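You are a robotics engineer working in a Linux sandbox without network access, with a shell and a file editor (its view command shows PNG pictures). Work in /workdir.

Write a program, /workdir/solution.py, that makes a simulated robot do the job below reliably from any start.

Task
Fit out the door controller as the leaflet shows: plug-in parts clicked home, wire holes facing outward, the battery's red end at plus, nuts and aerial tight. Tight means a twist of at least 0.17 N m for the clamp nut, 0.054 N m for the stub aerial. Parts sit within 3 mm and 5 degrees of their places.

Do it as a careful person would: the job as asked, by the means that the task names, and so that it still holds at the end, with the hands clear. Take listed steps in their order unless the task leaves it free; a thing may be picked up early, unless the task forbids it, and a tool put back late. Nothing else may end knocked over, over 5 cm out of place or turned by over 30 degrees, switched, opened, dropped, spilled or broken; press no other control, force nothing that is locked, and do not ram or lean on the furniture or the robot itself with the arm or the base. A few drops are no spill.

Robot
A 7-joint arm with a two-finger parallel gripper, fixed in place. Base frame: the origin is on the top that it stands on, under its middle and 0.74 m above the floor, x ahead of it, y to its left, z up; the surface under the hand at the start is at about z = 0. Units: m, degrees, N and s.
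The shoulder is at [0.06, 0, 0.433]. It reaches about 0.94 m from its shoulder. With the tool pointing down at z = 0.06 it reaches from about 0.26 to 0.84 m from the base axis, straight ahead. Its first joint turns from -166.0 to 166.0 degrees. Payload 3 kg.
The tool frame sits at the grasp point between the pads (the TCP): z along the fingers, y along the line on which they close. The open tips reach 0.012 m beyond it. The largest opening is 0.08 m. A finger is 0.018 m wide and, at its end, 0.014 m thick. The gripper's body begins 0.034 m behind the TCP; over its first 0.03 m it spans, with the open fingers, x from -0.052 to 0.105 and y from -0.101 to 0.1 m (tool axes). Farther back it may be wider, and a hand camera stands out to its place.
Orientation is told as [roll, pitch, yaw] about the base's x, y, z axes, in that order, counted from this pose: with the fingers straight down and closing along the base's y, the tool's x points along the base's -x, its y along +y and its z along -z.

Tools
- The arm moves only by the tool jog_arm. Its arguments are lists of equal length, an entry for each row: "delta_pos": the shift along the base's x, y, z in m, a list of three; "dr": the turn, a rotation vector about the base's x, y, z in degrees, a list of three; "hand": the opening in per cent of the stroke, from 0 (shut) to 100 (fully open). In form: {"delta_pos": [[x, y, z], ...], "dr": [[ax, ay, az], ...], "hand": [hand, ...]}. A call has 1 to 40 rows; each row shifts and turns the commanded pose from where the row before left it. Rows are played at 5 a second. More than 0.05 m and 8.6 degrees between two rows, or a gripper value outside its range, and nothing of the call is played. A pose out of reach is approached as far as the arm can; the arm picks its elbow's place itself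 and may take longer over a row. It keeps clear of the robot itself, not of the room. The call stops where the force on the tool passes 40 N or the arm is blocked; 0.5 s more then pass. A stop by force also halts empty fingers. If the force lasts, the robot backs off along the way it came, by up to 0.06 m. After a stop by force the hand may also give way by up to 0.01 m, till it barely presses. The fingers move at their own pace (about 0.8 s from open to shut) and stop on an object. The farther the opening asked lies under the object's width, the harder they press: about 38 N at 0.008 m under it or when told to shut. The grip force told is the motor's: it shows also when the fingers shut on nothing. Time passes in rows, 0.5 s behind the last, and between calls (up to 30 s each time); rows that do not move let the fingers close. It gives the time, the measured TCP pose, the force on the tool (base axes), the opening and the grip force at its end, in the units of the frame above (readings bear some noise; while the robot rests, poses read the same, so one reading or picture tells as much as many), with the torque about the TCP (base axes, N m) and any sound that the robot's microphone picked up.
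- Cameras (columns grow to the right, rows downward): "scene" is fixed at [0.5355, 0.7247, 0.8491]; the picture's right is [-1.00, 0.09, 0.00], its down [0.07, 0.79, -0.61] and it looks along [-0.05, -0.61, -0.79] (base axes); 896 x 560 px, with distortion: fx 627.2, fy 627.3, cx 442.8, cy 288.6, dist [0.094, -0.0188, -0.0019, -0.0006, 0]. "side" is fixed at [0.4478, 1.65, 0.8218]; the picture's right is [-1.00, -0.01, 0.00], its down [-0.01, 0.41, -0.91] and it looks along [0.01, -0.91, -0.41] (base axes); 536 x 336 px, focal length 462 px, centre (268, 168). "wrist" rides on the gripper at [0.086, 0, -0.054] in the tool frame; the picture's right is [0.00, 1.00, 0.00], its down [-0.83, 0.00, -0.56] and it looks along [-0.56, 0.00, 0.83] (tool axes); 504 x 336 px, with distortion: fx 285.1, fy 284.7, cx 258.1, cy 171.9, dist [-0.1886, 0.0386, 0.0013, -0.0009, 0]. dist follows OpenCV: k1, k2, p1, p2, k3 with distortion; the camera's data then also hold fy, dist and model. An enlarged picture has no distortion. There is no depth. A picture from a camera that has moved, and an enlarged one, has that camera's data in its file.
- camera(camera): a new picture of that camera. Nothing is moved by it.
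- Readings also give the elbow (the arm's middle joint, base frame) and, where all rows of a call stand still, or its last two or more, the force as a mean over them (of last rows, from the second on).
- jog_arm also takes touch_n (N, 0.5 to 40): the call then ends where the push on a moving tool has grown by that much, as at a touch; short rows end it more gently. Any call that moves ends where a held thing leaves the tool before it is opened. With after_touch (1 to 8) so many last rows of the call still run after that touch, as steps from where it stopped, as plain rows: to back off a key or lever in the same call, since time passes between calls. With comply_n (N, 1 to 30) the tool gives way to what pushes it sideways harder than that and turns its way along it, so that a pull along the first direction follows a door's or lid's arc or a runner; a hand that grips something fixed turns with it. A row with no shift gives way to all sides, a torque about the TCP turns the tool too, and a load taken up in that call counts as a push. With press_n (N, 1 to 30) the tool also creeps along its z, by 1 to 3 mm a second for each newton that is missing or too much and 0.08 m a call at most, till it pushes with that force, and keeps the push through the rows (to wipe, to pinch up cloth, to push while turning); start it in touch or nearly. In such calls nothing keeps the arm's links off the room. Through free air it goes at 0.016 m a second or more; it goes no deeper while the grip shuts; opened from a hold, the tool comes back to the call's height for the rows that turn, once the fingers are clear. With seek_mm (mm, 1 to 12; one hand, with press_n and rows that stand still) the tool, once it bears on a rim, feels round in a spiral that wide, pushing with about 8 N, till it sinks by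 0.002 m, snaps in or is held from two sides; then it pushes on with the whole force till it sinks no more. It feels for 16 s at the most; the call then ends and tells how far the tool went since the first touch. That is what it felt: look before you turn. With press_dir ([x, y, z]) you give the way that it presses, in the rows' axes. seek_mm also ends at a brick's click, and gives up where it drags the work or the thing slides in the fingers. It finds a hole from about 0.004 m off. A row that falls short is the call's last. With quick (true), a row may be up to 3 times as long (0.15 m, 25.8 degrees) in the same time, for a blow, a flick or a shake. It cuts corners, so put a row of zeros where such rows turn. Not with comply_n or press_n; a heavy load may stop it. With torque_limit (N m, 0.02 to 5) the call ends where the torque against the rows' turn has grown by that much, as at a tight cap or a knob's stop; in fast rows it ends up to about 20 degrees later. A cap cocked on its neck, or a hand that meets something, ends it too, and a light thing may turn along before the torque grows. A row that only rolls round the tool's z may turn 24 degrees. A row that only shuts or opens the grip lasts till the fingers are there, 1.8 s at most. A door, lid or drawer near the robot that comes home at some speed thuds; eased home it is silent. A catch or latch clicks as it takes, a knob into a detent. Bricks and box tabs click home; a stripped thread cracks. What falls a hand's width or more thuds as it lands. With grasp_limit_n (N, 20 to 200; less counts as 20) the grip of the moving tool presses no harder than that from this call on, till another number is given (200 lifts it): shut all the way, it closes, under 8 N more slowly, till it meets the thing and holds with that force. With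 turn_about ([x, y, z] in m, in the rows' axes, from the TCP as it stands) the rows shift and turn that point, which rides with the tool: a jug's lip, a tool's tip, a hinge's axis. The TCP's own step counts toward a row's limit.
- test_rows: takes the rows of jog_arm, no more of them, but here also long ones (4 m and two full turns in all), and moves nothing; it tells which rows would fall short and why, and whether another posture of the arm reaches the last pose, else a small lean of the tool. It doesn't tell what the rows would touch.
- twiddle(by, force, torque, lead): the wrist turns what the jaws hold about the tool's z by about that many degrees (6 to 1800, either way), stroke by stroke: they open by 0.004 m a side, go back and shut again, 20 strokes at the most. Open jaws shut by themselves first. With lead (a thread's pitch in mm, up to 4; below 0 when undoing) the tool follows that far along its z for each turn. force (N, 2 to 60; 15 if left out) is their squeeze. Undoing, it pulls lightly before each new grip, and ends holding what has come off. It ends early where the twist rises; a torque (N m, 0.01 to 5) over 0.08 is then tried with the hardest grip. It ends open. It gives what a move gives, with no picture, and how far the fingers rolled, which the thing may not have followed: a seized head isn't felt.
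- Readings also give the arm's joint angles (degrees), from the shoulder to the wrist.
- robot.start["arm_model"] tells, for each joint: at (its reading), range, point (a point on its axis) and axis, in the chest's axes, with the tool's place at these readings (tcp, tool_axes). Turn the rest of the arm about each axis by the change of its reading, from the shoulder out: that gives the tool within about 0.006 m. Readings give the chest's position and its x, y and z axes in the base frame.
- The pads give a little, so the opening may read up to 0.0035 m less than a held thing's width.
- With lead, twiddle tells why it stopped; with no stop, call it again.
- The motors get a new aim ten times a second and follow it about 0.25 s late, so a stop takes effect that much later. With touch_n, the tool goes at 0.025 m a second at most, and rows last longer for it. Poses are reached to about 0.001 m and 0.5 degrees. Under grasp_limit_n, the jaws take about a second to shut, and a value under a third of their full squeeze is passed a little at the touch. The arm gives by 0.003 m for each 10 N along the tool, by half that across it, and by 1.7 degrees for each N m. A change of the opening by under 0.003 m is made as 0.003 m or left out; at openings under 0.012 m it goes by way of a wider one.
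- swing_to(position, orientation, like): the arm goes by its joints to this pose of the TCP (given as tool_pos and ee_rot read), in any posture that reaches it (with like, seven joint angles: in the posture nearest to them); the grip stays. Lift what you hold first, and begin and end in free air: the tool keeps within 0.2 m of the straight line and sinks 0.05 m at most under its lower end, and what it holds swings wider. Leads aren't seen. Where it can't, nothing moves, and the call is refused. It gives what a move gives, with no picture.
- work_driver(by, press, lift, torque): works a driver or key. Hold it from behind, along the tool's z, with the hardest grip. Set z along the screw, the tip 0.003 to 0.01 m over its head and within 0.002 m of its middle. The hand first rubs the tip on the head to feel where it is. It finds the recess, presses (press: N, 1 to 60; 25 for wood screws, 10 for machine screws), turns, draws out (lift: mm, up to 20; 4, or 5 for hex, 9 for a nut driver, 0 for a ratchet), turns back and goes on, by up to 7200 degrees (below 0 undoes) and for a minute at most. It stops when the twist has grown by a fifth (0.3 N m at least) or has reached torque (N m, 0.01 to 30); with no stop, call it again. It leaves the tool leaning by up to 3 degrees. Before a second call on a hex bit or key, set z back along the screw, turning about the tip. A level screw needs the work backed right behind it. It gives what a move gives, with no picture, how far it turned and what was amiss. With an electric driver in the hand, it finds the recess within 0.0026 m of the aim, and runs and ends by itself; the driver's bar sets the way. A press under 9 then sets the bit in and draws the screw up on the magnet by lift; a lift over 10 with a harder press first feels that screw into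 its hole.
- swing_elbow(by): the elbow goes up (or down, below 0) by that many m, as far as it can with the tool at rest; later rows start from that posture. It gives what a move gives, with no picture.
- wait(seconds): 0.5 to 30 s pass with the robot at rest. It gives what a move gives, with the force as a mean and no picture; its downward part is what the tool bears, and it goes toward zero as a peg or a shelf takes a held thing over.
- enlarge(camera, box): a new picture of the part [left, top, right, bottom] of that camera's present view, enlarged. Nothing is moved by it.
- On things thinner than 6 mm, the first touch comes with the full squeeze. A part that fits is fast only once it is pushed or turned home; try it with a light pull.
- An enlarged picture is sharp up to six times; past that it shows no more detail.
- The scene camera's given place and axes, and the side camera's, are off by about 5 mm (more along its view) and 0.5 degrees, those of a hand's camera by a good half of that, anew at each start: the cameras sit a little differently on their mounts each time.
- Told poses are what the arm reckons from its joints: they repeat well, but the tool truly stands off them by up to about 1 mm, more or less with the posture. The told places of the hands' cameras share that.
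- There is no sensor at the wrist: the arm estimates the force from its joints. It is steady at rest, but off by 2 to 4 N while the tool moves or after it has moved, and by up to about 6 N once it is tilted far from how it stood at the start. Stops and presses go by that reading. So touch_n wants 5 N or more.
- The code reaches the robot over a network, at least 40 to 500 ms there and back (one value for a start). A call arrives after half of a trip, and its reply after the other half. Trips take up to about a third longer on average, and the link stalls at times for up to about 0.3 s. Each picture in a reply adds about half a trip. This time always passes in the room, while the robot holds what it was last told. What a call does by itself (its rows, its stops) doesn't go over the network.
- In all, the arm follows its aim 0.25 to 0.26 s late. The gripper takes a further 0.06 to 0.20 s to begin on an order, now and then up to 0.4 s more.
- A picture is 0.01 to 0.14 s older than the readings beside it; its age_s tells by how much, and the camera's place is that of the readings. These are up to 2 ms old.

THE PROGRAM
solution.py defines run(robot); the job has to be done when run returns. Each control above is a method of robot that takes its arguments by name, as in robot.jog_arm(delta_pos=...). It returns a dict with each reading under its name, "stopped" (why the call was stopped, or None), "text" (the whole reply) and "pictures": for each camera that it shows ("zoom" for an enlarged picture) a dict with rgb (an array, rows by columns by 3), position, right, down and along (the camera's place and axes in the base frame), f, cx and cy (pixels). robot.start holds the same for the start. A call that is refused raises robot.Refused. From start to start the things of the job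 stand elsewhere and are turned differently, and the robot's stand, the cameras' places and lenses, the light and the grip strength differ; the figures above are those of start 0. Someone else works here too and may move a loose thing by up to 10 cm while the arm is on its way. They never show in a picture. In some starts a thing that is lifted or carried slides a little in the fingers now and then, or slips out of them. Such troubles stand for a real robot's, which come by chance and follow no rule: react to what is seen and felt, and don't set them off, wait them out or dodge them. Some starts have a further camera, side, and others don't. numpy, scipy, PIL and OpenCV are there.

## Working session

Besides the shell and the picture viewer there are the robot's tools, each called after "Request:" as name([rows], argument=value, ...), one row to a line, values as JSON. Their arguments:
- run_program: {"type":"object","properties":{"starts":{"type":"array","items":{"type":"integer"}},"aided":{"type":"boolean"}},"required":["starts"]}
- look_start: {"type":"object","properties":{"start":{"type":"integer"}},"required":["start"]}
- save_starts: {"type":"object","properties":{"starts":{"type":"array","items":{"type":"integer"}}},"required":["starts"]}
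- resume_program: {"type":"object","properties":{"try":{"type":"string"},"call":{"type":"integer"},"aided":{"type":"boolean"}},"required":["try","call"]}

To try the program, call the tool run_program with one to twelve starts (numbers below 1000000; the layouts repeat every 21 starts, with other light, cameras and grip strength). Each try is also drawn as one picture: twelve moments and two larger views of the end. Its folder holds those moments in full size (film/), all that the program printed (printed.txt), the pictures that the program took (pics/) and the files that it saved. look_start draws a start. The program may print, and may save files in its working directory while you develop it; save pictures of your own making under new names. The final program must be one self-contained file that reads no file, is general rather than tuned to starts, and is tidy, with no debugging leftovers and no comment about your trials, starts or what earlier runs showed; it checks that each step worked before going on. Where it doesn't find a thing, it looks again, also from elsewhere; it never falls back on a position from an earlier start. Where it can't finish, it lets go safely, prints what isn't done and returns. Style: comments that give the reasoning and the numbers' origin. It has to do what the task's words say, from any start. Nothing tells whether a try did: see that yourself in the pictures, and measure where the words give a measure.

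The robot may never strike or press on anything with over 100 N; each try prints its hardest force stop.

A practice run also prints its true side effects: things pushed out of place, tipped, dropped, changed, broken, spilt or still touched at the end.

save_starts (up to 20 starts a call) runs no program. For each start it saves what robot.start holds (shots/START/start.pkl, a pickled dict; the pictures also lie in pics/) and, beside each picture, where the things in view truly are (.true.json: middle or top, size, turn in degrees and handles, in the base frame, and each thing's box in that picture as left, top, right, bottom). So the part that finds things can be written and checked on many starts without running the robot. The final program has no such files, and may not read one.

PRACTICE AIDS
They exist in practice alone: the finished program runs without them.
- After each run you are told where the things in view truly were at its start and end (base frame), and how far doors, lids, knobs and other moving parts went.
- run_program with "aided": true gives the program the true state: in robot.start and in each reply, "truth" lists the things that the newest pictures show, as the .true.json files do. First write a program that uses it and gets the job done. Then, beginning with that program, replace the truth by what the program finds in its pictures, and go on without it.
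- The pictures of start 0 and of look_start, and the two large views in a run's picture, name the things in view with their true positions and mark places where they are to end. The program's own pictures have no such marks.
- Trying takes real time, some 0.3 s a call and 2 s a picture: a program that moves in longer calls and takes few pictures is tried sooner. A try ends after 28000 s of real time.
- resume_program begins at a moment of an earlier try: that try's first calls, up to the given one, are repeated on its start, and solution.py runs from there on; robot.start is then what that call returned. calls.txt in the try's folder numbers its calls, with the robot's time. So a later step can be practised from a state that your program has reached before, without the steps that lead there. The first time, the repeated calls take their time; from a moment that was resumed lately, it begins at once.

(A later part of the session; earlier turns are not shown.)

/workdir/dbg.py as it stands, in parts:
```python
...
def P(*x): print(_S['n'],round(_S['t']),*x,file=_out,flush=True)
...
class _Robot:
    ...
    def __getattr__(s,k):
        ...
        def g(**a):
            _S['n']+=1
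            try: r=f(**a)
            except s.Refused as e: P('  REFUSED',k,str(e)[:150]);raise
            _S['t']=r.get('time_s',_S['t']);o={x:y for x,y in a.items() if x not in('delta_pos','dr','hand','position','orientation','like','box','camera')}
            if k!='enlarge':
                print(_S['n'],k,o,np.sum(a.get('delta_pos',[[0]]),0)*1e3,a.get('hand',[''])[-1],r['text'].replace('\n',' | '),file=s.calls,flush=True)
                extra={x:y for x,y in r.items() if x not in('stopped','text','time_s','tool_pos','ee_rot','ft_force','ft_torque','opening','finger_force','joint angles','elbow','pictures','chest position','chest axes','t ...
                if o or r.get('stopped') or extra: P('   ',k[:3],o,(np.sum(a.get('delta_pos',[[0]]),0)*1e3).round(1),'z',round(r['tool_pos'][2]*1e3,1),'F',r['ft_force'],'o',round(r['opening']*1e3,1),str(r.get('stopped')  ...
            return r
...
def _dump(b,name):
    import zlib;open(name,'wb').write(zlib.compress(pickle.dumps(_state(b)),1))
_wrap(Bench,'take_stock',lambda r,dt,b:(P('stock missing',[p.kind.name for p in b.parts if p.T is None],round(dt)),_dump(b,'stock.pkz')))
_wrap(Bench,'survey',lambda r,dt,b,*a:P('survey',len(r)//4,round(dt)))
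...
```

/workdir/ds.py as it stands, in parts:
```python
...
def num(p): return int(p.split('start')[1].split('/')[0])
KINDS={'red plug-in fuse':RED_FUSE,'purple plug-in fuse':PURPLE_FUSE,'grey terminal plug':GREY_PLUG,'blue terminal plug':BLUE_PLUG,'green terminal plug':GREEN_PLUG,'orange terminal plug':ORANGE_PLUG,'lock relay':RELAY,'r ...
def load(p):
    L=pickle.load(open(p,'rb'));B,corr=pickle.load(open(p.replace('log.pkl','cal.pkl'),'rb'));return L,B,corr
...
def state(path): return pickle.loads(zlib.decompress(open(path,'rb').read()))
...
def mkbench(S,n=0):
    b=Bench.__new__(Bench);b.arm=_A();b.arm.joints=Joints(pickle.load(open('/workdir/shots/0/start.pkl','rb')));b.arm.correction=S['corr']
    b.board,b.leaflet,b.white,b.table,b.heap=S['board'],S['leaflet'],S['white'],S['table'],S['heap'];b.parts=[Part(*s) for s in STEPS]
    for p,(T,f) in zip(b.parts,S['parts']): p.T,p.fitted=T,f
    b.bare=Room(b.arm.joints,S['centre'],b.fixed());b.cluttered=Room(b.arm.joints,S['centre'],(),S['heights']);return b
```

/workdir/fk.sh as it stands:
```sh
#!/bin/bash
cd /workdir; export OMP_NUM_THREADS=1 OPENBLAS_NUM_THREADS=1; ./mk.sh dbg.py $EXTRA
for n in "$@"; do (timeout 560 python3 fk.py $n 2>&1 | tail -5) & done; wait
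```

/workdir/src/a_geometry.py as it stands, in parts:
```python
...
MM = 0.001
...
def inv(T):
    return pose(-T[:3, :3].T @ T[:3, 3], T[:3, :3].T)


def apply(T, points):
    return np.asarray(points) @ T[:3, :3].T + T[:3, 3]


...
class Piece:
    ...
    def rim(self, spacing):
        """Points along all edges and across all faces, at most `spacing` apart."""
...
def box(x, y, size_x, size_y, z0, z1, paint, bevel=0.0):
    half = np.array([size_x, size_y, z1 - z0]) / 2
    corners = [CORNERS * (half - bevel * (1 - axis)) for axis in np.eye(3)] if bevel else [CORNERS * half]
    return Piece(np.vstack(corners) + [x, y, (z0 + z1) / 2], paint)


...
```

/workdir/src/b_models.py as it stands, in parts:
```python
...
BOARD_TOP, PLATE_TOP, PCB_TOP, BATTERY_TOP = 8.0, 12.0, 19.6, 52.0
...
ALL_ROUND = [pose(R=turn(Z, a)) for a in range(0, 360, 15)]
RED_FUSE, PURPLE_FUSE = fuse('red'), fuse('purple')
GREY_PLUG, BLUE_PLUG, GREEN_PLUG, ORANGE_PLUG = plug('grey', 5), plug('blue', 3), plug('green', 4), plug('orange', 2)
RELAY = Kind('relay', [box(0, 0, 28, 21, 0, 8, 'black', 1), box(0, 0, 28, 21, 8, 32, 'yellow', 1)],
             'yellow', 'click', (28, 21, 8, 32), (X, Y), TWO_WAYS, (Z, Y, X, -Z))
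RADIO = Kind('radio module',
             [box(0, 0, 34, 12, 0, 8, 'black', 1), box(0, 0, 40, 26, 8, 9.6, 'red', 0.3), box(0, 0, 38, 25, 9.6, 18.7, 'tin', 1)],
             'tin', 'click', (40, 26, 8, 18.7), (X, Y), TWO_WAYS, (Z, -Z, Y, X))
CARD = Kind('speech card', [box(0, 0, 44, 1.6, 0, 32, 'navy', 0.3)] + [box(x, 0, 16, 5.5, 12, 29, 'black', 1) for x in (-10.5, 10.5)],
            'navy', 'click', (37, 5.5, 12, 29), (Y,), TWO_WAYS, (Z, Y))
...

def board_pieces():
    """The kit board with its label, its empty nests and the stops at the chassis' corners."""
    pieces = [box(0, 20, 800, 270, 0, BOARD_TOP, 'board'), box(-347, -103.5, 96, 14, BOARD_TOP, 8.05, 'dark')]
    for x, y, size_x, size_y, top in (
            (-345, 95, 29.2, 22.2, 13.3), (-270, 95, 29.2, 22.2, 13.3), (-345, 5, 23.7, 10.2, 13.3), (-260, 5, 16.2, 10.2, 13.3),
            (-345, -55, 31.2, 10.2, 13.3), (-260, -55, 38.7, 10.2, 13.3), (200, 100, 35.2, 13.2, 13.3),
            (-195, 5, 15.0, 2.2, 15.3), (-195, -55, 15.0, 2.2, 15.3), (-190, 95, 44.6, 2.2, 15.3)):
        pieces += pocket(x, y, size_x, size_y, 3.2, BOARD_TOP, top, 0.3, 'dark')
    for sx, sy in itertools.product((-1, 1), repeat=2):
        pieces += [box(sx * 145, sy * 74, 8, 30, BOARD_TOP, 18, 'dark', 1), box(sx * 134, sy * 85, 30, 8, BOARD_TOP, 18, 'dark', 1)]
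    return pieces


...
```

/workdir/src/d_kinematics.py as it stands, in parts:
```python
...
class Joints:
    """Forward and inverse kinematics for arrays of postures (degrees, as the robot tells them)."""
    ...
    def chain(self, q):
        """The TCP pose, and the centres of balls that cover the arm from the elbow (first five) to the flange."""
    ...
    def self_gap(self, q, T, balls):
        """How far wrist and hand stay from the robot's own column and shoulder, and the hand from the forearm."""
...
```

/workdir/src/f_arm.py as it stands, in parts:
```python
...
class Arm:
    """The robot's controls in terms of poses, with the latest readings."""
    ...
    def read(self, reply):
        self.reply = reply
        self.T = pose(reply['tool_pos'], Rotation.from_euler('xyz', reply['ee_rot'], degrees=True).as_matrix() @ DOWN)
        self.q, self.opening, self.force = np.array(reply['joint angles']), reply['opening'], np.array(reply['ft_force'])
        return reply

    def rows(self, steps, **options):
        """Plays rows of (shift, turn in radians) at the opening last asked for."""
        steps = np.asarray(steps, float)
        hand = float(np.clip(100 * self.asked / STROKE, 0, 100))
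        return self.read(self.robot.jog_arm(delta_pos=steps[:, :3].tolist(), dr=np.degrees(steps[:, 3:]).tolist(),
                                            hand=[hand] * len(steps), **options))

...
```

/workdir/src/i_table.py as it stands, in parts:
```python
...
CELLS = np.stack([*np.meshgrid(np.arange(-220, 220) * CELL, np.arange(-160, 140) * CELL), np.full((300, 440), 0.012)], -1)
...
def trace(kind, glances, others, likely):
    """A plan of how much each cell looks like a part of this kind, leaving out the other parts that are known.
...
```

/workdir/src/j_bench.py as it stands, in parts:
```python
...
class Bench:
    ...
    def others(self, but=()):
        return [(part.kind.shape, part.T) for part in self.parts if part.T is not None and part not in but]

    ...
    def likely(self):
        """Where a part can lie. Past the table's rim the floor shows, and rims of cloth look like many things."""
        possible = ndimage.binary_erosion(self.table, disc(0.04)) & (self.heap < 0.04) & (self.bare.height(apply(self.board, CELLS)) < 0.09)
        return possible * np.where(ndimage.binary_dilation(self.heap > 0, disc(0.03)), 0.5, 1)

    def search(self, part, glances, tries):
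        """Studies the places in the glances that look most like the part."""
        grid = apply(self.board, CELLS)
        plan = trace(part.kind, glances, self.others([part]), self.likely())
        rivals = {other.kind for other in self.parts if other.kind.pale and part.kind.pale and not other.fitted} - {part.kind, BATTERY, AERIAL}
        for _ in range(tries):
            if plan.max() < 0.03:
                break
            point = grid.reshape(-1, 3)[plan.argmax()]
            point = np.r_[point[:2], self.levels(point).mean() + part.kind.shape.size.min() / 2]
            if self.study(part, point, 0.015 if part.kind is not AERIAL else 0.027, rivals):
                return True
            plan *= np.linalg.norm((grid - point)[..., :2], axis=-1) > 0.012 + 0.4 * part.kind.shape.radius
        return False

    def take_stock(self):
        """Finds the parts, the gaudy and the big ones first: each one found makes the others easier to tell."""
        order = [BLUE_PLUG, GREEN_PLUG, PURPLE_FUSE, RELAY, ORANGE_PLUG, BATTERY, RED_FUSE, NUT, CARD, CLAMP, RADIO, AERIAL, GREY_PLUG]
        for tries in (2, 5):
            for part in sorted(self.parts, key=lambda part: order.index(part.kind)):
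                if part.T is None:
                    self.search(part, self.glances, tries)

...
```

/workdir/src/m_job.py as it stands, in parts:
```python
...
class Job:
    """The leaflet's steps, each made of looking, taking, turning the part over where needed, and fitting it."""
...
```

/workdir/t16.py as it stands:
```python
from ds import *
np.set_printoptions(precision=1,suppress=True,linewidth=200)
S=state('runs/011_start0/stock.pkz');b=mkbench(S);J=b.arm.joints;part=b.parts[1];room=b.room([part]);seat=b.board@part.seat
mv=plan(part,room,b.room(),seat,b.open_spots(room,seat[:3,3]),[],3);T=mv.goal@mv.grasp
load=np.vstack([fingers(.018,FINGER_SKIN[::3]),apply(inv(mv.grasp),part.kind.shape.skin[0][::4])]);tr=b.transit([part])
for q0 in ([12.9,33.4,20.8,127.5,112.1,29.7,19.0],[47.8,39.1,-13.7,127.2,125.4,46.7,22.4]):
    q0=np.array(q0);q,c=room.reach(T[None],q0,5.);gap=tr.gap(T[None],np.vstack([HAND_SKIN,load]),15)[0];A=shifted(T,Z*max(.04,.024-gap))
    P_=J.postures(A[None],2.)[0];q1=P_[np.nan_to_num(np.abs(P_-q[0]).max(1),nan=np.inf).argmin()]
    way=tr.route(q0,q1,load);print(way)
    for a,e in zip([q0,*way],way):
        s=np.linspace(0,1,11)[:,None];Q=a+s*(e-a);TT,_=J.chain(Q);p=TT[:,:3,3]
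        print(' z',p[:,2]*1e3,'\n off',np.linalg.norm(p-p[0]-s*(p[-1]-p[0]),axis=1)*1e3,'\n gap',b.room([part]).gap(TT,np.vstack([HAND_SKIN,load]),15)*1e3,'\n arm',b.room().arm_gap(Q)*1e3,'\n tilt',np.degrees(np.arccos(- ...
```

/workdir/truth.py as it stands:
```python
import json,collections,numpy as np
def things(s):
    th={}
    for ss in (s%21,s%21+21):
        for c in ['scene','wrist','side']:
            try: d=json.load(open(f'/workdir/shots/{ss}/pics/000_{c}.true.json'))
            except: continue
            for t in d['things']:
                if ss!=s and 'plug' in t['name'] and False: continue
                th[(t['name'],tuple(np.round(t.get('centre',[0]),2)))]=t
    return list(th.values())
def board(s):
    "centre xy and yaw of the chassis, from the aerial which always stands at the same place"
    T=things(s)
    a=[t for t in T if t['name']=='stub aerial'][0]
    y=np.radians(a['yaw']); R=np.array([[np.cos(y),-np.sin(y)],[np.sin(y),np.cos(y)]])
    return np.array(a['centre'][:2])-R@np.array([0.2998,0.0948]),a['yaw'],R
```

```bash
cd /workdir; cat >> t16.py <<'E'
q0=np.array([12.9,33.4,20.8,127.5,112.1,29.7,19.0]);q1=np.array([-28.4,37.5,25.2,130.,13.6,47.5,-151.]);s=np.linspace(0,1,11)[:,None];Q=q0+s*(q1-q0);TT,balls=J.chain(Q)
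print('self',J.self_gap(Q,TT,balls)*1e3)
for k in (2,3,4,5): print((apply(inv(b.leaflet),balls[k])*1e3).round().astype(int).tolist())
print(b.board[:3,3],b.leaflet[:3,3])
E
OMP_NUM_THREADS=1 python3 t16.py | tail -6
```

```text
self [67.2 45.8 29.  21.3 26.  21.4 25.5 40.2 50.4 53.6 59.6]
[[115, -350, 663], [153, -260, 641], [30, -274, 596], [-1, -279, 523], [-83, -261, 443], [-142, -258, 348], [-84, -290, 326], [-57, -213, 283], [-93, -248, 241]]
[[121, -334, 661], [165, -246, 640], [41, -254, 594], [10, -257, 520], [-73, -242, 441], [-132, -239, 347], [-72, -265, 322], [-54, -184, 282], [-86, -221, 239]]
[[128, -318, 660], [177, -234, 638], [54, -233, 591], [24, -235, 517], [-61, -224, 439], [-120, -222, 345], [-58, -240, 319], [-49, -157, 281], [-78, -196, 237]]
[[137, -303, 659], [191, -222, 636], [68, -214, 588], [38, -215, 514], [-47, -208, 437], [-107, -206, 342], [-43, -217, 316], [-43, -132, 280], [-68, -172, 235]]
[ 0.4  0.  -0. ] [ 0.6 -0.1  0. ]
```

```bash
cd /workdir; cat > t17.py <<'E'
from ds import *
import re
np.set_printoptions(precision=0,suppress=True,linewidth=200)
J=Joints(pickle.load(open('shots/0/start.pkl','rb')));rows=[]
for n in (0,12):
    last=None
    for l in open(f'runs/011_start{n}/texts.txt'):
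        m=re.search(r'joint angles: (\[[^]]*\])',l)
        if not m: continue
        q=np.array(eval(m[1]));t=float(re.search(r'time_s: ([\d.]+)',l)[1]);k=int(l.split()[0]);o=float(re.search(r'opening: ([\d.]+)',l)[1]);f=float(re.search(r'finger_force: ([-\d.]+)',l)[1])
        if ' swing_to' in l and last is not None:
            s=np.linspace(0,1,30)[:,None];Q=last[0]+s*(q-last[0]);T,b=J.chain(Q)
            rows.append((np.abs(q-last[0]).max(),np.abs(q-last[0])[6],J.self_gap(Q,T,b).min()*1e3,f>10,(t-last[1]) if k==last[2]+1 else np.nan,np.degrees(np.arccos(-T[:,2,2])).max(),T[:,2,3].min()*1e3,n,k))
        last=q,t,k
R=np.array(rows);print(len(R));print('self gap',np.percentile(R[:,2],[0,1,5,25,50]));print(R[R[:,3]>0][np.argsort(-R[R[:,3]>0,0])][:22]);print(R[np.argsort(R[:,2])][:10])
E
OMP_NUM_THREADS=1 python3 t17.py
```

```text
1160
self gap [12. 21. 21. 33. 44.]
[[ 200.  200.   21.    1.   nan    1.   97.    0.  553.]
 [ 193.  193.   21.    1.   nan   49.   89.   12. 1586.]
 [ 176.  176.   21.    1.   nan   54.   86.    0.  340.]
 [ 170.  170.   21.    1.   nan    3.   85.    0.  657.]
 [ 167.  167.   21.    1.   nan    2.   92.   12. 1710.]
 [ 126.  126.   21.    1.    5.   60.   99.   12. 1518.]
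 [ 119.  119.   21.    1.    4.    2.  129.   12. 1982.]
 [ 114.  114.   21.    1.    4.   55.   91.    0.  532.]
 [ 100.   98.   30.    1.    4.   25.   85.   12.  293.]
 [ 100.   88.   21.    1.    4.   60.   96.    0.  374.]
 [  96.   96.   21.    1.   nan    0.   92.   12. 1670.]
 [  94.   40.   37.    1.   nan   34.   85.   12. 1385.]
 [  94.   85.   21.    1.   nan   60.   92.   12. 1453.]
 [  92.   88.   21.    1.    4.   60.   98.   12. 1630.]
 [  87.   68.   26.    1.   nan    3.   86.   12. 1937.]
 [  86.   82.   21.    1.   nan   50.   90.    0.  573.]
 [  86.   86.   30.    1.    4.   30.   88.   12. 1454.]
 [  86.   86.   21.    1.    4.   61.   95.   12. 1497.]
 [  85.   64.   45.    1.   nan   25.   87.    0.  414.]
 [  84.   84.   21.    1.   nan   30.   89.   12. 1496.]
 [  83.   44.   21.    1.   nan   55.   91.    0.  510.]
 [  82.   52.   21.    1.   nan   51.   88.    0.  594.]]
[[  45.   45.   12.    0.   nan   19.  145.   12.  130.]
 [  31.   18.   13.    0.    2.   20.   83.    0. 1426.]
 [  56.   56.   21.    1.    3.    9.   91.   12. 1691.]
 [  90.   90.   21.    0.   nan   34.  132.    0.  203.]
 [ 122.  122.   21.    0.    4.   30.   85.   12. 1377.]
 [  45.   45.   21.    0.   nan   30.  306.   12. 1098.]
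 [  62.   45.   21.    0.   nan   30.  306.   12.  992.]
 [  45.   45.   21.    0.   nan   29.  307.   12.  616.]
 [  63.   57.   21.    1.   nan   55.   93.   12. 1406.]
 [ 251.  251.   21.    0.    7.   32.  356.   12. 1028.]]
```

```bash
cd /workdir; python3 - <<'E'
p='src/b_models.py';s=open(p).read()
s=s.replace('''def board_pieces():
    """The kit board with its label, its empty nests and the stops at the chassis' corners."""
    pieces = [box(0, 20, 800, 270, 0, BOARD_TOP, 'board'), box(-347, -103.5, 96, 14, BOARD_TOP, 8.05, 'dark')]
    for x, y, size_x, size_y, top in (
            (-345, 95, 29.2, 22.2, 13.3), (-270, 95, 29.2, 22.2, 13.3), (-345, 5, 23.7, 10.2, 13.3), (-260, 5, 16.2, 10.2, 13.3),
            (-345, -55, 31.2, 10.2, 13.3), (-260, -55, 38.7, 10.2, 13.3), (200, 100, 35.2, 13.2, 13.3),
            (-195, 5, 15.0, 2.2, 15.3), (-195, -55, 15.0, 2.2, 15.3), (-190, 95, 44.6, 2.2, 15.3)):
''','''# The nests on the kit board: what belongs in each, its place, its inner size and the height of its rim.
NESTS = [(RELAY, -345, 95, 29.2, 22.2, 13.3), (RELAY, -270, 95, 29.2, 22.2, 13.3), (BLUE_PLUG, -345, 5, 23.7, 10.2, 13.3),
         (ORANGE_PLUG, -260, 5, 16.2, 10.2, 13.3), (GREEN_PLUG, -345, -55, 31.2, 10.2, 13.3),
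         (GREY_PLUG, -260, -55, 38.7, 10.2, 13.3), (RADIO, 200, 100, 35.2, 13.2, 13.3), (PURPLE_FUSE, -195, 5, 15.0, 2.2, 15.3),
         (RED_FUSE, -195, -55, 15.0, 2.2, 15.3), (CARD, -190, 95, 44.6, 2.2, 15.3)]


def board_pieces():
    """The kit board with its label, its empty nests and the stops at the chassis' corners."""
    pieces = [box(0, 20, 800, 270, 0, BOARD_TOP, 'board'), box(-347, -103.5, 96, 14, BOARD_TOP, 8.05, 'dark')]
    for _, x, y, size_x, size_y, top in NESTS:
''')
open(p,'w').write(s)
p='src/j_bench.py';s=open(p).read()
s=s.replace('''        plan = trace(part.kind, glances, self.others([part]), self.likely())
''','''        plan = trace(part.kind, glances, self.others([part]), self.likely())
        # A nest hides the outline of a pale part that stands in it, so there any sign counts double.
        for kind, x, y, *_ in NESTS:
            plan *= 1 + (kind is part.kind) * (np.hypot(CELLS[..., 0] - x * MM, CELLS[..., 1] - y * MM) < 0.01)
''')
open(p,'w').write(s)
p='dbg.py';s=open(p).read()
s=s.replace("P('  REFUSED',k,str(e)[:150]);raise","P('  REFUSED',k,str(e)[:150],'from',_S.get('q'),a if k=='swing_to' else '');raise")
s=s.replace("_S['t']=r.get('time_s',_S['t']);","_S['t']=r.get('time_s',_S['t']);_S['q']=r.get('joint angles');")
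s=s.replace("'chest position','chest axes','truth')}","'chest position','chest axes','truth','stops so far','mean force') and not x.startswith(('joints allow','stopped in'))}")
s=s.replace("round(dt)),_dump(b,'stock.pkz')","round(dt),'MB',__import__('resource').getrusage(0).ru_maxrss//1024),_dump(b,'stock.pkz')")
open(p,'w').write(s)
E
cat > x_stock.py <<'E'
def run(robot):
    Job(Arm(_Robot(robot))).bench.take_stock()
E
EXTRA=x_stock.py ./fk.sh 12 0; grep -c interpret tmp/fk12/out.txt; tail -1 tmp/fk12/out.txt tmp/fk0/out.txt 2>/dev/null || (tail -n1 tmp/fk12/out.txt; tail -n1 tmp/fk0/out.txt); cat mk.sh
```

```text
Traceback (most recent call last):
  File "/workdir/fk.py", line 7, in <module>
    k=KINDS[t['name']];T=T.copy();T[:3,3]+=np.array(t['centre'])-apply(T,k.shape.middle);parts.append((k,grounded(k.shape,T,max(t['foot_top_z'][0],0) if t['tilt']%90==0 else apply(T,k.shape.corners)[:,2].min())))
                         ^^^^^^
AttributeError: 'NoneType' object has no attribute 'copy'
158 92 165 []
27
158 165 stock missing [] 55 MB 324
#!/bin/bash
cat src/*.py "$@" > solution.pytail: cannot open 'tmp/fk0/out.txt' for reading: No such file or directory
```

Request:
run_program(starts=[3,4,6,7,9,10,11,13,14])

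```text
start 3: the program ran to its end; ended at 294 s after 158 calls; force stops 0; side effects: none; picture: runs/012_start3/film.png
truly, at the start (base frame, m): standby battery middle [0.431, -0.071, 0.036], turned -45.0 degrees; battery clamp middle [0.377, -0.192, 0.005], turned -80.0 degrees; orange terminal plug middle [0.127, 0.283, 0.02], turned -45.0 degrees; green terminal plug middle [-0.006, 0.324, 0.016], turned 97.0 degrees; blue terminal plug middle [0.031, 0.397, 0.012], turned -34.0 degrees; grey terminal plug middle [0.069, 0.287, 0.016], turned 146.0 degrees; lock relay middle [0.06, 0.426, 0.016], turned -26.0 degrees; lock relay middle [0.215, 0.392, 0.019], turned 48.0 degrees; purple plug-in fuse middle [-0.034, 0.285, 0.011], turned -162.0 degrees; red plug-in fuse middle [0.454, 0.133, 0.011], turned -89.0 degrees; speech card middle [0.24, 0.296, 0.024], turned -45.0 degrees; radio module middle [0.623, -0.223, 0.01], turned -77.0 degrees; clamp nut middle [0.516, -0.106, 0.016], turned -45.0 degrees; clamp nut middle [0.619, -0.132, 0.016], turned -27.0 degrees; stub aerial middle [0.587, -0.05, 0.041], turned -45.0 degrees; controller kit board middle [0.322, 0.11, 0.009], turned -45.0 degrees
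truly, at the end (base frame, m): standby battery middle [0.431, -0.071, 0.036], turned -45.0 degrees; battery clamp middle [0.377, -0.192, 0.005], turned -80.0 degrees; orange terminal plug middle [0.127, 0.283, 0.02], turned -45.0 degrees; green terminal plug middle [-0.006, 0.324, 0.016], turned 97.0 degrees; blue terminal plug middle [0.031, 0.397, 0.012], turned -34.0 degrees; grey terminal plug middle [0.069, 0.287, 0.016], turned 146.0 degrees; lock relay middle [0.06, 0.426, 0.016], turned -26.0 degrees; lock relay middle [0.215, 0.392, 0.019], turned 48.0 degrees; purple plug-in fuse middle [-0.034, 0.285, 0.011], turned -162.0 degrees; red plug-in fuse middle [0.454, 0.133, 0.011], turned -89.0 degrees; speech card middle [0.24, 0.296, 0.024], turned -45.0 degrees; radio module middle [0.623, -0.223, 0.01], turned -77.0 degrees; clamp nut middle [0.516, -0.106, 0.016], turned -45.0 degrees; clamp nut middle [0.619, -0.132, 0.016], turned -27.0 degrees; stub aerial middle [0.587, -0.05, 0.041], turned -45.0 degrees; orange t-shirt middle [0.201, 0.6, 0.044], its own corners (two of the hem, then the upper outer ends) [[0.14, 0.528, 0.004], [0.195, 0.621, 0.002], [0.235, 0.453, 0.012], [0.11, 0.594, 0.001]], the middle of its top edge [0.302, 0.656, 0.004], 12% lying open

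start 4: the program ran to its end; ended at 255 s after 173 calls; force stops 0; side effects: none; picture: runs/012_start4/film.png
truly, at the start (base frame, m): standby battery middle [0.283, -0.078, 0.036], turned -135.0 degrees; battery clamp middle [0.323, -0.288, 0.013], turned 28.0 degrees; orange terminal plug middle [0.625, 0.209, 0.016], turned -42.0 degrees; green terminal plug middle [0.705, 0.353, 0.016], turned 117.0 degrees; blue terminal plug middle [0.67, 0.292, 0.017], turned -148.0 degrees; grey terminal plug middle [0.616, 0.307, 0.016], turned 122.0 degrees; lock relay middle [0.423, 0.363, 0.011], turned 8.0 degrees; lock relay middle [0.745, 0.307, 0.019], turned 81.0 degrees; purple plug-in fuse middle [0.649, 0.034, 0.011], turned -179.0 degrees; red plug-in fuse middle [0.778, 0.075, 0.003], turned 67.0 degrees; speech card middle [0.65, 0.114, 0.024], turned -135.0 degrees; radio module middle [0.215, -0.342, 0.01], turned -14.0 degrees; clamp nut middle [0.248, -0.163, 0.016], turned -135.0 degrees; clamp nut middle [0.26, -0.254, 0.016], turned -59.0 degrees; stub aerial middle [0.304, -0.233, 0.041], turned -135.0 degrees; controller leaflet middle [0.634, -0.17, 0.133], turned -133.0 degrees
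truly, at the end (base frame, m): standby battery middle [0.283, -0.078, 0.036], turned -135.0 degrees; battery clamp middle [0.323, -0.288, 0.013], turned 28.0 degrees; orange terminal plug middle [0.625, 0.209, 0.016], turned -42.0 degrees; green terminal plug middle [0.705, 0.353, 0.016], turned 117.0 degrees; blue terminal plug middle [0.67, 0.292, 0.017], turned -148.0 degrees; grey terminal plug middle [0.616, 0.307, 0.016], turned 122.0 degrees; lock relay middle [0.423, 0.363, 0.011], turned 8.0 degrees; lock relay middle [0.745, 0.307, 0.019], turned 81.0 degrees; purple plug-in fuse middle [0.649, 0.034, 0.011], turned -179.0 degrees; red plug-in fuse middle [0.778, 0.075, 0.003], turned 67.0 degrees; speech card middle [0.65, 0.114, 0.024], turned -135.0 degrees; radio module middle [0.215, -0.342, 0.01], turned -14.0 degrees; clamp nut middle [0.248, -0.163, 0.016], turned -135.0 degrees; clamp nut middle [0.26, -0.254, 0.016], turned -59.0 degrees; stub aerial middle [0.304, -0.233, 0.041], turned -135.0 degrees; yellow duster middle [0.35, -0.451, 0.021], its own corners [[0.441, -0.48, 0.001], [0.352, -0.515, 0.001], [0.365, -0.508, 0.003], [0.374, -0.348, 0.001]], 22% lying open

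start 6: the program ran to its end; ended at 268 s after 153 calls; force stops 0; side effects: none; picture: runs/012_start6/film.png
truly, at the start (base frame, m): standby battery middle [0.255, -0.155, 0.036], turned -90.0 degrees; battery clamp middle [0.373, -0.365, 0.011], turned -147.0 degrees; orange terminal plug middle [0.269, 0.355, 0.016], turned -149.0 degrees; green terminal plug middle [0.163, 0.467, 0.008], turned 177.0 degrees; blue terminal plug middle [0.327, 0.411, 0.016], turned -45.0 degrees; grey terminal plug middle [0.173, 0.335, 0.016], turned 129.0 degrees; lock relay middle [0.448, 0.473, 0.011], turned -49.0 degrees; lock relay middle [0.285, 0.496, 0.011], turned -27.0 degrees; purple plug-in fuse middle [0.431, 0.201, 0.011], turned 91.0 degrees; red plug-in fuse middle [0.214, 0.493, 0.003], turned -15.0 degrees; speech card middle [0.379, 0.24, 0.024], turned -90.0 degrees; radio module middle [0.171, -0.246, 0.018], turned 136.0 degrees; clamp nut middle [0.244, -0.279, 0.016], turned 60.0 degrees; clamp nut middle [0.299, -0.363, 0.011], turned 17.0 degrees; stub aerial middle [0.38, -0.25, 0.041], turned -90.0 degrees
truly, at the end (base frame, m): standby battery middle [0.255, -0.155, 0.036], turned -90.0 degrees; battery clamp middle [0.373, -0.365, 0.011], turned -147.0 degrees; orange terminal plug middle [0.269, 0.355, 0.016], turned -149.0 degrees; green terminal plug middle [0.163, 0.467, 0.008], turned 177.0 degrees; blue terminal plug middle [0.327, 0.411, 0.016], turned -45.0 degrees; grey terminal plug middle [0.173, 0.335, 0.016], turned 129.0 degrees; lock relay middle [0.448, 0.473, 0.011], turned -49.0 degrees; lock relay middle [0.285, 0.496, 0.011], turned -27.0 degrees; purple plug-in fuse middle [0.431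, 0.201, 0.011], turned 91.0 degrees; red plug-in fuse middle [0.214, 0.493, 0.003], turned -15.0 degrees; speech card middle [0.379, 0.24, 0.024], turned -90.0 degrees; radio module middle [0.171, -0.246, 0.018], turned 136.0 degrees; clamp nut middle [0.244, -0.279, 0.016], turned 60.0 degrees; clamp nut middle [0.299, -0.363, 0.011], turned 17.0 degrees; stub aerial middle [0.38, -0.25, 0.041], turned -90.0 degrees; controller chassis middle [0.285, 0.05, 0.046], turned -90.0 degrees

start 7: the program ran to its end; ended at 246 s after 165 calls; force stops 0; side effects: none; picture: runs/012_start7/film.png
truly, at the start (base frame, m): standby battery middle [0.071, -0.29, 0.036], turned -135.0 degrees; battery clamp middle [-0.032, -0.343, 0.013], turned -135.0 degrees; orange terminal plug middle [0.428, 0.051, 0.016], turned -115.0 degrees; green terminal plug middle [0.375, 0.258, 0.008], turned 131.0 degrees; blue terminal plug middle [0.457, 0.083, 0.016], turned -37.0 degrees; grey terminal plug middle [0.39, 0.093, 0.018], turned 124.0 degrees; lock relay middle [0.641, 0.103, 0.011], turned -95.0 degrees; lock relay middle [0.391, -0.22, 0.019], turned -24.0 degrees; purple plug-in fuse middle [0.458, -0.189, 0.003], turned -136.0 degrees; red plug-in fuse middle [0.26, -0.327, 0.011], turned -165.0 degrees; speech card middle [0.438, -0.098, 0.024], turned -135.0 degrees; radio module middle [0.216, -0.39, 0.018], turned 180.0 degrees; clamp nut middle [0.049, -0.424, 0.016], turned 117.0 degrees; clamp nut middle [-0.114, -0.441, 0.008], turned 73.0 degrees; stub aerial middle [0.092, -0.445, 0.041], turned -135.0 degrees; controller leaflet middle [0.471, -0.345, 0.133], turned -134.0 degrees
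truly, at the end (base frame, m): standby battery middle [0.071, -0.29, 0.036], turned -135.0 degrees; battery clamp middle [-0.032, -0.343, 0.013], turned -135.0 degrees; orange terminal plug middle [0.428, 0.051, 0.016], turned -115.0 degrees; green terminal plug middle [0.375, 0.258, 0.008], turned 131.0 degrees; blue terminal plug middle [0.457, 0.083, 0.016], turned -37.0 degrees; grey terminal plug middle [0.39, 0.093, 0.018], turned 124.0 degrees; lock relay middle [0.641, 0.103, 0.011], turned -95.0 degrees; lock relay middle [0.391, -0.22, 0.019], turned -24.0 degrees; purple plug-in fuse middle [0.458, -0.189, 0.003], turned -136.0 degrees; red plug-in fuse middle [0.26, -0.327, 0.011], turned -165.0 degrees; speech card middle [0.438, -0.098, 0.024], turned -135.0 degrees; radio module middle [0.216, -0.39, 0.018], turned 180.0 degrees; clamp nut middle [0.049, -0.424, 0.016], turned 117.0 degrees; clamp nut middle [-0.114, -0.441, 0.008], turned 73.0 degrees; stub aerial middle [0.092, -0.445, 0.041], turned -135.0 degrees; yellow duster middle [0.138, -0.663, 0.021], its own corners [[0.229, -0.692, 0.001], [0.14, -0.727, 0.001], [0.153, -0.72, 0.003], [0.162, -0.561, 0.001]], 22% lying open

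start 9: the program ran to its end; ended at 308 s after 181 calls; force stops 0; side effects: none; picture: runs/012_start9/film.png
truly, at the start (base frame, m): standby battery middle [0.255, -0.255, 0.036], turned -90.0 degrees; battery clamp middle [0.105, -0.194, 0.005], turned -35.0 degrees; orange terminal plug middle [0.311, 0.201, 0.016], turned -97.0 degrees; green terminal plug middle [0.178, 0.365, 0.011], turned 151.0 degrees; blue terminal plug middle [0.278, 0.36, 0.012], turned 123.0 degrees; grey terminal plug middle [0.258, 0.248, 0.016], turned -21.0 degrees; lock relay middle [0.352, 0.27, 0.019], turned 38.0 degrees; lock relay middle [0.18, 0.29, 0.019], turned -63.0 degrees; purple plug-in fuse middle [0.182, 0.234, 0.011], turned -17.0 degrees; red plug-in fuse middle [0.257, 0.313, 0.011], turned -99.0 degrees; speech card middle [0.379, 0.14, 0.024], turned -90.0 degrees; radio module middle [0.241, -0.346, 0.018], turned 158.0 degrees; clamp nut middle [0.301, -0.355, 0.016], turned -88.0 degrees; clamp nut middle [0.359, -0.396, 0.016], turned 172.0 degrees; stub aerial middle [0.38, -0.35, 0.041], turned -90.0 degrees; controller leaflet middle [0.579, -0.055, 0.133], turned -89.0 degrees
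truly, at the end (base frame, m): standby battery middle [0.255, -0.255, 0.036], turned -90.0 degrees; battery clamp middle [0.105, -0.194, 0.005], turned -35.0 degrees; orange terminal plug middle [0.311, 0.201, 0.016], turned -97.0 degrees; green terminal plug middle [0.178, 0.365, 0.011], turned 151.0 degrees; blue terminal plug middle [0.278, 0.36, 0.012], turned 123.0 degrees; grey terminal plug middle [0.258, 0.248, 0.016], turned -21.0 degrees; lock relay middle [0.352, 0.27, 0.019], turned 38.0 degrees; lock relay middle [0.18, 0.29, 0.019], turned -63.0 degrees; purple plug-in fuse middle [0.182, 0.234, 0.011], turned -17.0 degrees; red plug-in fuse middle [0.257, 0.313, 0.011], turned -99.0 degrees; speech card middle [0.379, 0.14, 0.024], turned -90.0 degrees; radio module middle [0.241, -0.346, 0.018], turned 158.0 degrees; clamp nut middle [0.301, -0.355, 0.016], turned -88.0 degrees; clamp nut middle [0.359, -0.396, 0.016], turned 172.0 degrees; stub aerial middle [0.38, -0.35, 0.041], turned -90.0 degrees; yellow duster middle [0.567, -0.472, 0.021], its own corners [[0.652, -0.428, 0.001], [0.613, -0.516, 0.001], [0.617, -0.501, 0.003], [0.511, -0.382, 0.001]], 22% lying open

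start 10: the program ran to its end; ended at 414 s after 231 calls; force stops 0; side effects: none; picture: runs/012_start10/film.png
truly, at the start (base frame, m): standby battery middle [0.255, -0.255, 0.036], turned -90.0 degrees; battery clamp middle [0.4, -0.13, 0.013], turned 83.0 degrees; orange terminal plug middle [0.332, 0.241, 0.016], turned 171.0 degrees; green terminal plug middle [0.193, 0.42, 0.008], turned 75.0 degrees; blue terminal plug middle [0.331, 0.357, 0.011], turned -174.0 degrees; grey terminal plug middle [0.194, 0.246, 0.016], turned -23.0 degrees; lock relay middle [0.417, 0.362, 0.015], turned 83.0 degrees; lock relay middle [0.405, 0.09, 0.019], turned -80.0 degrees; purple plug-in fuse middle [0.318, 0.419, 0.003], turned 55.0 degrees; speech card middle [0.379, 0.14, 0.024], turned -90.0 degrees; radio module middle [0.095, -0.288, 0.01], turned -57.0 degrees; clamp nut middle [0.299, -0.373, 0.016], turned 113.0 degrees; clamp nut middle [0.315, -0.443, 0.016], turned 85.0 degrees; stub aerial middle [0.38, -0.35, 0.041], turned -90.0 degrees; controller leaflet middle [0.558, -0.035, 0.133], turned -90.0 degrees; yellow duster middle [0.567, -0.472, 0.021], its own corners [[0.652, -0.428, 0.001], [0.613, -0.516, 0.001], [0.617, -0.501, 0.003], [0.511, -0.382, 0.001]], 22% lying open
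truly, at the end (base frame, m): standby battery middle [0.255, -0.255, 0.036], turned -90.0 degrees; battery clamp middle [0.4, -0.13, 0.013], turned 83.0 degrees; orange terminal plug middle [0.332, 0.241, 0.016], turned 171.0 degrees; green terminal plug middle [0.193, 0.42, 0.008], turned 75.0 degrees; blue terminal plug middle [0.331, 0.357, 0.011], turned -174.0 degrees; grey terminal plug middle [0.194, 0.246, 0.016], turned -23.0 degrees; lock relay middle [0.417, 0.362, 0.015], turned 83.0 degrees; lock relay middle [0.405, 0.09, 0.019], turned -80.0 degrees; purple plug-in fuse middle [0.318, 0.419, 0.003], turned 55.0 degrees; speech card middle [0.379, 0.14, 0.024], turned -90.0 degrees; radio module middle [0.095, -0.288, 0.01], turned -57.0 degrees; clamp nut middle [0.299, -0.373, 0.016], turned 113.0 degrees; clamp nut middle [0.315, -0.443, 0.016], turned 85.0 degrees; stub aerial middle [0.38, -0.35, 0.041], turned -90.0 degrees; yellow duster middle [0.567, -0.472, 0.021], its own corners [[0.652, -0.428, 0.001], [0.613, -0.516, 0.001], [0.617, -0.501, 0.003], [0.511, -0.382, 0.001]], 22% lying open; controller kit board middle [0.305, -0.05, 0.009], turned -90.0 degrees

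start 11: the program ran to its end; ended at 278 s after 153 calls; force stops 0; side effects: none; picture: runs/012_start11/film.png
truly, at the start (base frame, m): standby battery middle [0.071, -0.29, 0.036], turned -135.0 degrees; battery clamp middle [-0.067, -0.189, 0.005], turned -112.0 degrees; orange terminal plug middle [0.45, 0.027, 0.016], turned 13.0 degrees; green terminal plug middle [0.368, 0.236, 0.008], turned 0.0 degrees; blue terminal plug middle [0.504, 0.127, 0.016], turned 73.0 degrees; grey terminal plug middle [0.42, 0.077, 0.016], turned -77.0 degrees; lock relay middle [0.62, -0.031, 0.014], turned -6.0 degrees; lock relay middle [0.615, 0.11, 0.011], turned -72.0 degrees; purple plug-in fuse middle [0.581, 0.065, 0.008], turned -98.0 degrees; red plug-in fuse middle [0.474, 0.114, 0.011], turned 132.0 degrees; speech card middle [0.438, -0.098, 0.024], turned -135.0 degrees; radio module middle [-0.005, -0.482, 0.018], turned -42.0 degrees; clamp nut middle [0.05, -0.389, 0.016], turned 69.0 degrees; clamp nut middle [-0.005, -0.416, 0.016], turned -135.0 degrees; stub aerial middle [0.092, -0.445, 0.041], turned -135.0 degrees; controller leaflet middle [0.419, -0.384, 0.133], turned -137.0 degrees
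truly, at the end (base frame, m): standby battery middle [0.071, -0.29, 0.036], turned -135.0 degrees; battery clamp middle [-0.067, -0.189, 0.005], turned -112.0 degrees; orange terminal plug middle [0.45, 0.027, 0.016], turned 13.0 degrees; green terminal plug middle [0.368, 0.236, 0.008], turned 0.0 degrees; blue terminal plug middle [0.504, 0.127, 0.016], turned 73.0 degrees; grey terminal plug middle [0.42, 0.077, 0.016], turned -77.0 degrees; lock relay middle [0.62, -0.031, 0.014], turned -6.0 degrees; lock relay middle [0.615, 0.11, 0.011], turned -72.0 degrees; purple plug-in fuse middle [0.581, 0.065, 0.008], turned -98.0 degrees; red plug-in fuse middle [0.474, 0.114, 0.011], turned 132.0 degrees; speech card middle [0.438, -0.098, 0.024], turned -135.0 degrees; radio module middle [-0.005, -0.482, 0.018], turned -42.0 degrees; clamp nut middle [0.05, -0.389, 0.016], turned 69.0 degrees; clamp nut middle [-0.005, -0.416, 0.016], turned -135.0 degrees; stub aerial middle [0.092, -0.445, 0.041], turned -135.0 degrees; orange t-shirt middle [0.742, -0.059, 0.044], its own corners (two of the hem, then the upper outer ends) [[0.67, 0.001, 0.004], [0.763, -0.053, 0.002], [0.594, -0.093, 0.012], [0.736, 0.032, 0.001]], the middle of its top edge [0.798, -0.16, 0.004], 12% lying open

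start 13: the program ran to its end; ended at 293 s after 168 calls; force stops 0; side effects: none; picture: runs/012_start13/film.png
truly, at the start (base frame, m): standby battery middle [0.071, -0.29, 0.036], turned -135.0 degrees; battery clamp middle [-0.044, -0.356, 0.013], turned -134.0 degrees; orange terminal plug middle [0.438, 0.003, 0.016], turned -139.0 degrees; green terminal plug middle [0.492, 0.244, 0.008], turned -125.0 degrees; blue terminal plug middle [0.484, 0.074, 0.02], turned -135.0 degrees; grey terminal plug middle [0.365, 0.075, 0.017], turned -174.0 degrees; lock relay middle [0.6, 0.13, 0.011], turned 90.0 degrees; lock relay middle [0.409, 0.103, 0.019], turned -150.0 degrees; purple plug-in fuse middle [0.516, -0.125, 0.003], turned -51.0 degrees; red plug-in fuse middle [0.395, 0.153, 0.011], turned 111.0 degrees; speech card middle [0.438, -0.098, 0.024], turned -135.0 degrees; radio module middle [0.152, -0.539, 0.01], turned -10.0 degrees; clamp nut middle [0.039, -0.432, 0.016], turned -16.0 degrees; clamp nut middle [0.01, -0.471, 0.016], turned -89.0 degrees; stub aerial middle [0.092, -0.445, 0.041], turned -135.0 degrees; orange t-shirt middle [0.742, -0.059, 0.044], its own corners (two of the hem, then the upper outer ends) [[0.67, 0.001, 0.004], [0.763, -0.053, 0.002], [0.594, -0.093, 0.012], [0.736, 0.032, 0.001]], the middle of its top edge [0.798, -0.16, 0.004], 12% lying open
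truly, at the end (base frame, m): standby battery middle [0.071, -0.29, 0.036], turned -135.0 degrees; battery clamp middle [-0.044, -0.356, 0.013], turned -134.0 degrees; orange terminal plug middle [0.438, 0.003, 0.016], turned -139.0 degrees; green terminal plug middle [0.492, 0.244, 0.008], turned -125.0 degrees; blue terminal plug middle [0.484, 0.074, 0.02], turned -135.0 degrees; grey terminal plug middle [0.365, 0.075, 0.017], turned -174.0 degrees; lock relay middle [0.6, 0.13, 0.011], turned 90.0 degrees; lock relay middle [0.409, 0.103, 0.019], turned -150.0 degrees; purple plug-in fuse middle [0.516, -0.125, 0.003], turned -51.0 degrees; red plug-in fuse middle [0.395, 0.153, 0.011], turned 111.0 degrees; speech card middle [0.438, -0.098, 0.024], turned -135.0 degrees; radio module middle [0.152, -0.539, 0.01], turned -10.0 degrees; clamp nut middle [0.039, -0.432, 0.016], turned -16.0 degrees; clamp nut middle [0.01, -0.471, 0.016], turned -89.0 degrees; stub aerial middle [0.092, -0.445, 0.041], turned -135.0 degrees; yellow duster middle [0.138, -0.663, 0.021], its own corners [[0.229, -0.692, 0.001], [0.14, -0.727, 0.001], [0.153, -0.72, 0.003], [0.162, -0.561, 0.001]], 22% lying open

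start 14: the program ran to its end; ended at 247 s after 167 calls; force stops 0; side effects: none; picture: runs/012_start14/film.png
truly, at the start (base frame, m): standby battery middle [0.318, -0.042, 0.036], turned -135.0 degrees; battery clamp middle [0.216, -0.095, 0.013], turned -135.0 degrees; orange terminal plug middle [0.695, 0.278, 0.016], turned -23.0 degrees; green terminal plug middle [0.719, 0.461, 0.008], turned -102.0 degrees; blue terminal plug middle [0.795, 0.353, 0.012], turned 52.0 degrees; grey terminal plug middle [0.637, 0.366, 0.016], turned -64.0 degrees; lock relay middle [0.723, 0.349, 0.019], turned -149.0 degrees; lock relay middle [0.798, 0.113, 0.011], turned -68.0 degrees; purple plug-in fuse middle [0.829, 0.228, 0.011], turned 41.0 degrees; red plug-in fuse middle [0.681, 0.423, 0.011], turned 0.0 degrees; speech card middle [0.685, 0.149, 0.024], turned -135.0 degrees; radio module middle [0.276, -0.297, 0.01], turned -43.0 degrees; clamp nut middle [0.296, -0.16, 0.016], turned 124.0 degrees; clamp nut middle [0.242, -0.168, 0.016], turned -135.0 degrees; stub aerial middle [0.339, -0.198, 0.041], turned -135.0 degrees; controller leaflet middle [0.676, -0.139, 0.133], turned -135.0 degrees
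truly, at the end (base frame, m): standby battery middle [0.318, -0.042, 0.036], turned -135.0 degrees; battery clamp middle [0.216, -0.095, 0.013], turned -135.0 degrees; orange terminal plug middle [0.695, 0.278, 0.016], turned -23.0 degrees; green terminal plug middle [0.719, 0.461, 0.008], turned -102.0 degrees; blue terminal plug middle [0.795, 0.353, 0.012], turned 52.0 degrees; grey terminal plug middle [0.637, 0.366, 0.016], turned -64.0 degrees; lock relay middle [0.723, 0.349, 0.019], turned -149.0 degrees; lock relay middle [0.798, 0.113, 0.011], turned -68.0 degrees; purple plug-in fuse middle [0.829, 0.228, 0.011], turned 41.0 degrees; red plug-in fuse middle [0.681, 0.423, 0.011], turned 0.0 degrees; speech card middle [0.685, 0.149, 0.024], turned -135.0 degrees; radio module middle [0.276, -0.297, 0.01], turned -43.0 degrees; clamp nut middle [0.296, -0.16, 0.016], turned 124.0 degrees; clamp nut middle [0.242, -0.168, 0.016], turned -135.0 degrees; stub aerial middle [0.339, -0.198, 0.041], turned -135.0 degrees; controller kit board middle [0.498, 0.067, 0.009], turned -135.0 degrees
```

```bash
cd /workdir; for d in runs/012_start*; do echo $d $(grep -c interpret $d/out.txt) $(grep match_board $d/out.txt | cut -d' ' -f4) $(grep calibrate $d/out.txt | cut -c1-120) "|" $(tail -n1 $d/out.txt); done; ls -l --time-style=full-iso runs/012_start*/stock.pkz runs/012_start*/cal.pkl | awk '{print $7,$9}' | cut -c1-8,19-; du -sh runs; df -h . | tail -1
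```

```text
runs/012_start10 42 0.69 0.72 88 103 calibrate 7 [285.19 -50.11 -0.09] -89.98 [ 3.64 0.77 5.67 -0.11 0.25 0.02] 11.3 | 231 414 stock missing ['red fuse'] 72 MB 293
runs/012_start11 28 0.7 0.74 86 109 calibrate 7 [ 237.66 -165.36 -0.26] -134.75 [ 0.58 -0.06 -6.66 0.09 0.45 0.1 ] 10.8 | 153 278 stock missing [] 53 MB 319
runs/012_start13 33 0.71 0.74 81 87 calibrate 7 [ 236.61 -166.07 -0.8 ] -135.34 [ 1.34 0.82 1.21 -0.15 -0.25 -0.28] 10.0 | 168 292 stock missing [] 65 MB 307
runs/012_start14 30 0.8 0.73 86 70 calibrate 7 [483.86 81.69 -0.14] -134.95 [-2.95 -3.38 6.28 0.24 0.23 0.04] 12.0 | 167 247 stock missing [] 55 MB 299
runs/012_start3 30 0.59 0.75 84 110 calibrate 7 [307.86 95.04 0.08] -45.06 [-1.13 -0.63 3.87 -0.01 0.19 -0.02] 10.8 | 158 293 stock missing [] 57 MB 293
runs/012_start4 32 0.78 0.78 87 71 calibrate 7 [449.34 45.85 -0.65] -135.07 [-0.71 -3.78 -4.68 0.14 0.2 0.09] 10.9 | 173 255 stock missing [] 60 MB 293
runs/012_start6 29 0.75 0.78 84 99 calibrate 7 [284.72 50.22 -0.24] -90.18 [ 0.65 -0.18 3.49 0.3 -0.39 -0.33] 10.0 | 153 267 stock missing [] 55 MB 290
runs/012_start7 31 0.72 0.75 87 80 calibrate 7 [ 236.48 -166.78 -0.34] -134.97 [-2.21 -2.6 4.84 -0.19 -0.01 -0.03] 11.0 | 165 246 stock missing [] 58 MB 308
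runs/012_start9 41 0.71 0.74 87 90 calibrate 7 [284.4 -50.09 0.28] -90.2 [ 1.73 1.74 -0.99 0.15 -0.37 -0.12] 10.4 | 181 307 stock missing [] 75 MB 303
12:58:51 runs/012_start10/cal.pkl
13:09:57 runs/012_start10/stock.pkz
12:59:12 runs/012_start11/cal.pkl
13:05:41 runs/012_start11/stock.pkz
12:58:27 runs/012_start13/cal.pkl
13:06:06 runs/012_start13/stock.pkz
12:58:52 runs/012_start14/cal.pkl
13:05:45 runs/012_start14/stock.pkz
12:58:07 runs/012_start3/cal.pkl
13:05:01 runs/012_start3/stock.pkz
12:57:08 runs/012_start4/cal.pkl
13:04:20 runs/012_start4/stock.pkz
12:57:46 runs/012_start6/cal.pkl
13:04:16 runs/012_start6/stock.pkz
12:58:10 runs/012_start7/cal.pkl
13:04:51 runs/012_start7/stock.pkz
12:57:38 runs/012_start9/cal.pkl
13:06:00 runs/012_start9/stock.pkz
1.7G	runs
/dev/vda        252G  3.4G   78G   5% /
```

```bash
cd /workdir; cat > t18.py <<'E'
from ds import *
import sys
np.set_printoptions(precision=1,suppress=True,linewidth=200)
for d in sys.argv[1:]:
    n=num(d+'/');S=state(d+'/stock.pkz');b=mkbench(S);TT=[t for t in tthings(n) if t['name'] in KINDS];out=[]
    for p in b.parts:
        c=[t for t in TT if KINDS[t['name']] is p.kind]
        if p.T is None: out.append(f'{p.kind.name} MISSING '+str([(apply(inv(b.board),t['centre'])*1e3).round() for t in c]));continue
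        if not c: out.append(p.kind.name+' no truth');continue
        t=min(c,key=lambda t:np.linalg.norm(t['centre']-p.middle));e=(p.middle-t['centre'])*1e3;tilt=np.degrees(np.arccos(p.T[2,2].clip(-1,1)))
        dy=(np.degrees(np.arctan2(p.T[1,0],p.T[0,0]))-t['yaw']+90)%180-90
        if np.linalg.norm(e)>2 or abs(tilt-t['tilt'])>3 or (abs(dy)>4 and p.kind.same is not ALL_ROUND and abs(p.T[2,0])<.9): out.append(f"{p.kind.name} e{e} tilt {tilt:.0f}/{t['tilt']} dyaw {dy:.0f}")
    print(n,out)
E
OMP_NUM_THREADS=1 python3 t18.py runs/012_start* runs/011_start*
```

```text
10 ['red fuse MISSING [array([-325.,  206.,    5.])]']
11 ['relay e[ 0.   2.  -0.1] tilt 90/90 dyaw 0']
13 []
14 []
3 []
4 ['relay e[ 0.7  0.2 -2.3] tilt 90/90 dyaw -0', 'battery clamp e[9.5 3.5 0. ] tilt 0/0 dyaw -0']
6 ['radio module e[ 1.  -0.1 -2.8] tilt 2/0 dyaw -0', 'speech card e[-0.7  0.3 -2.3] tilt 0/2 dyaw -0', 'clamp nut e[0.2 1.2 0.5] tilt 90/84 dyaw -11', 'clamp nut e[ 2.3 -0.2 -0.2] tilt 0/0 dyaw -59']
7 ['grey plug e[ 1.2 -0.9 -1.4] tilt 96/96 dyaw 0', 'speech card e[ 1.  -1.7 -1.4] tilt 7/2 dyaw -0']
9 []
0 ['grey plug MISSING [array([-298.,  -45.,   16.])]', 'blue plug e[-0.7  1.9  0.5] tilt 180/180 dyaw 0', 'relay e[-0.6  1.8 -0.5] tilt 90/90 dyaw 0', 'relay e[ 0.1  2.3 -0.5] tilt 90/90 dyaw 0', 'clamp nut e[ 0.6  1.4 -1.6] tilt 1/0 dyaw 54']
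12 ['grey plug MISSING [array([-260.,  -55.,   20.])]', 'battery clamp MISSING [array([367.,  80.,  13.])]']
```

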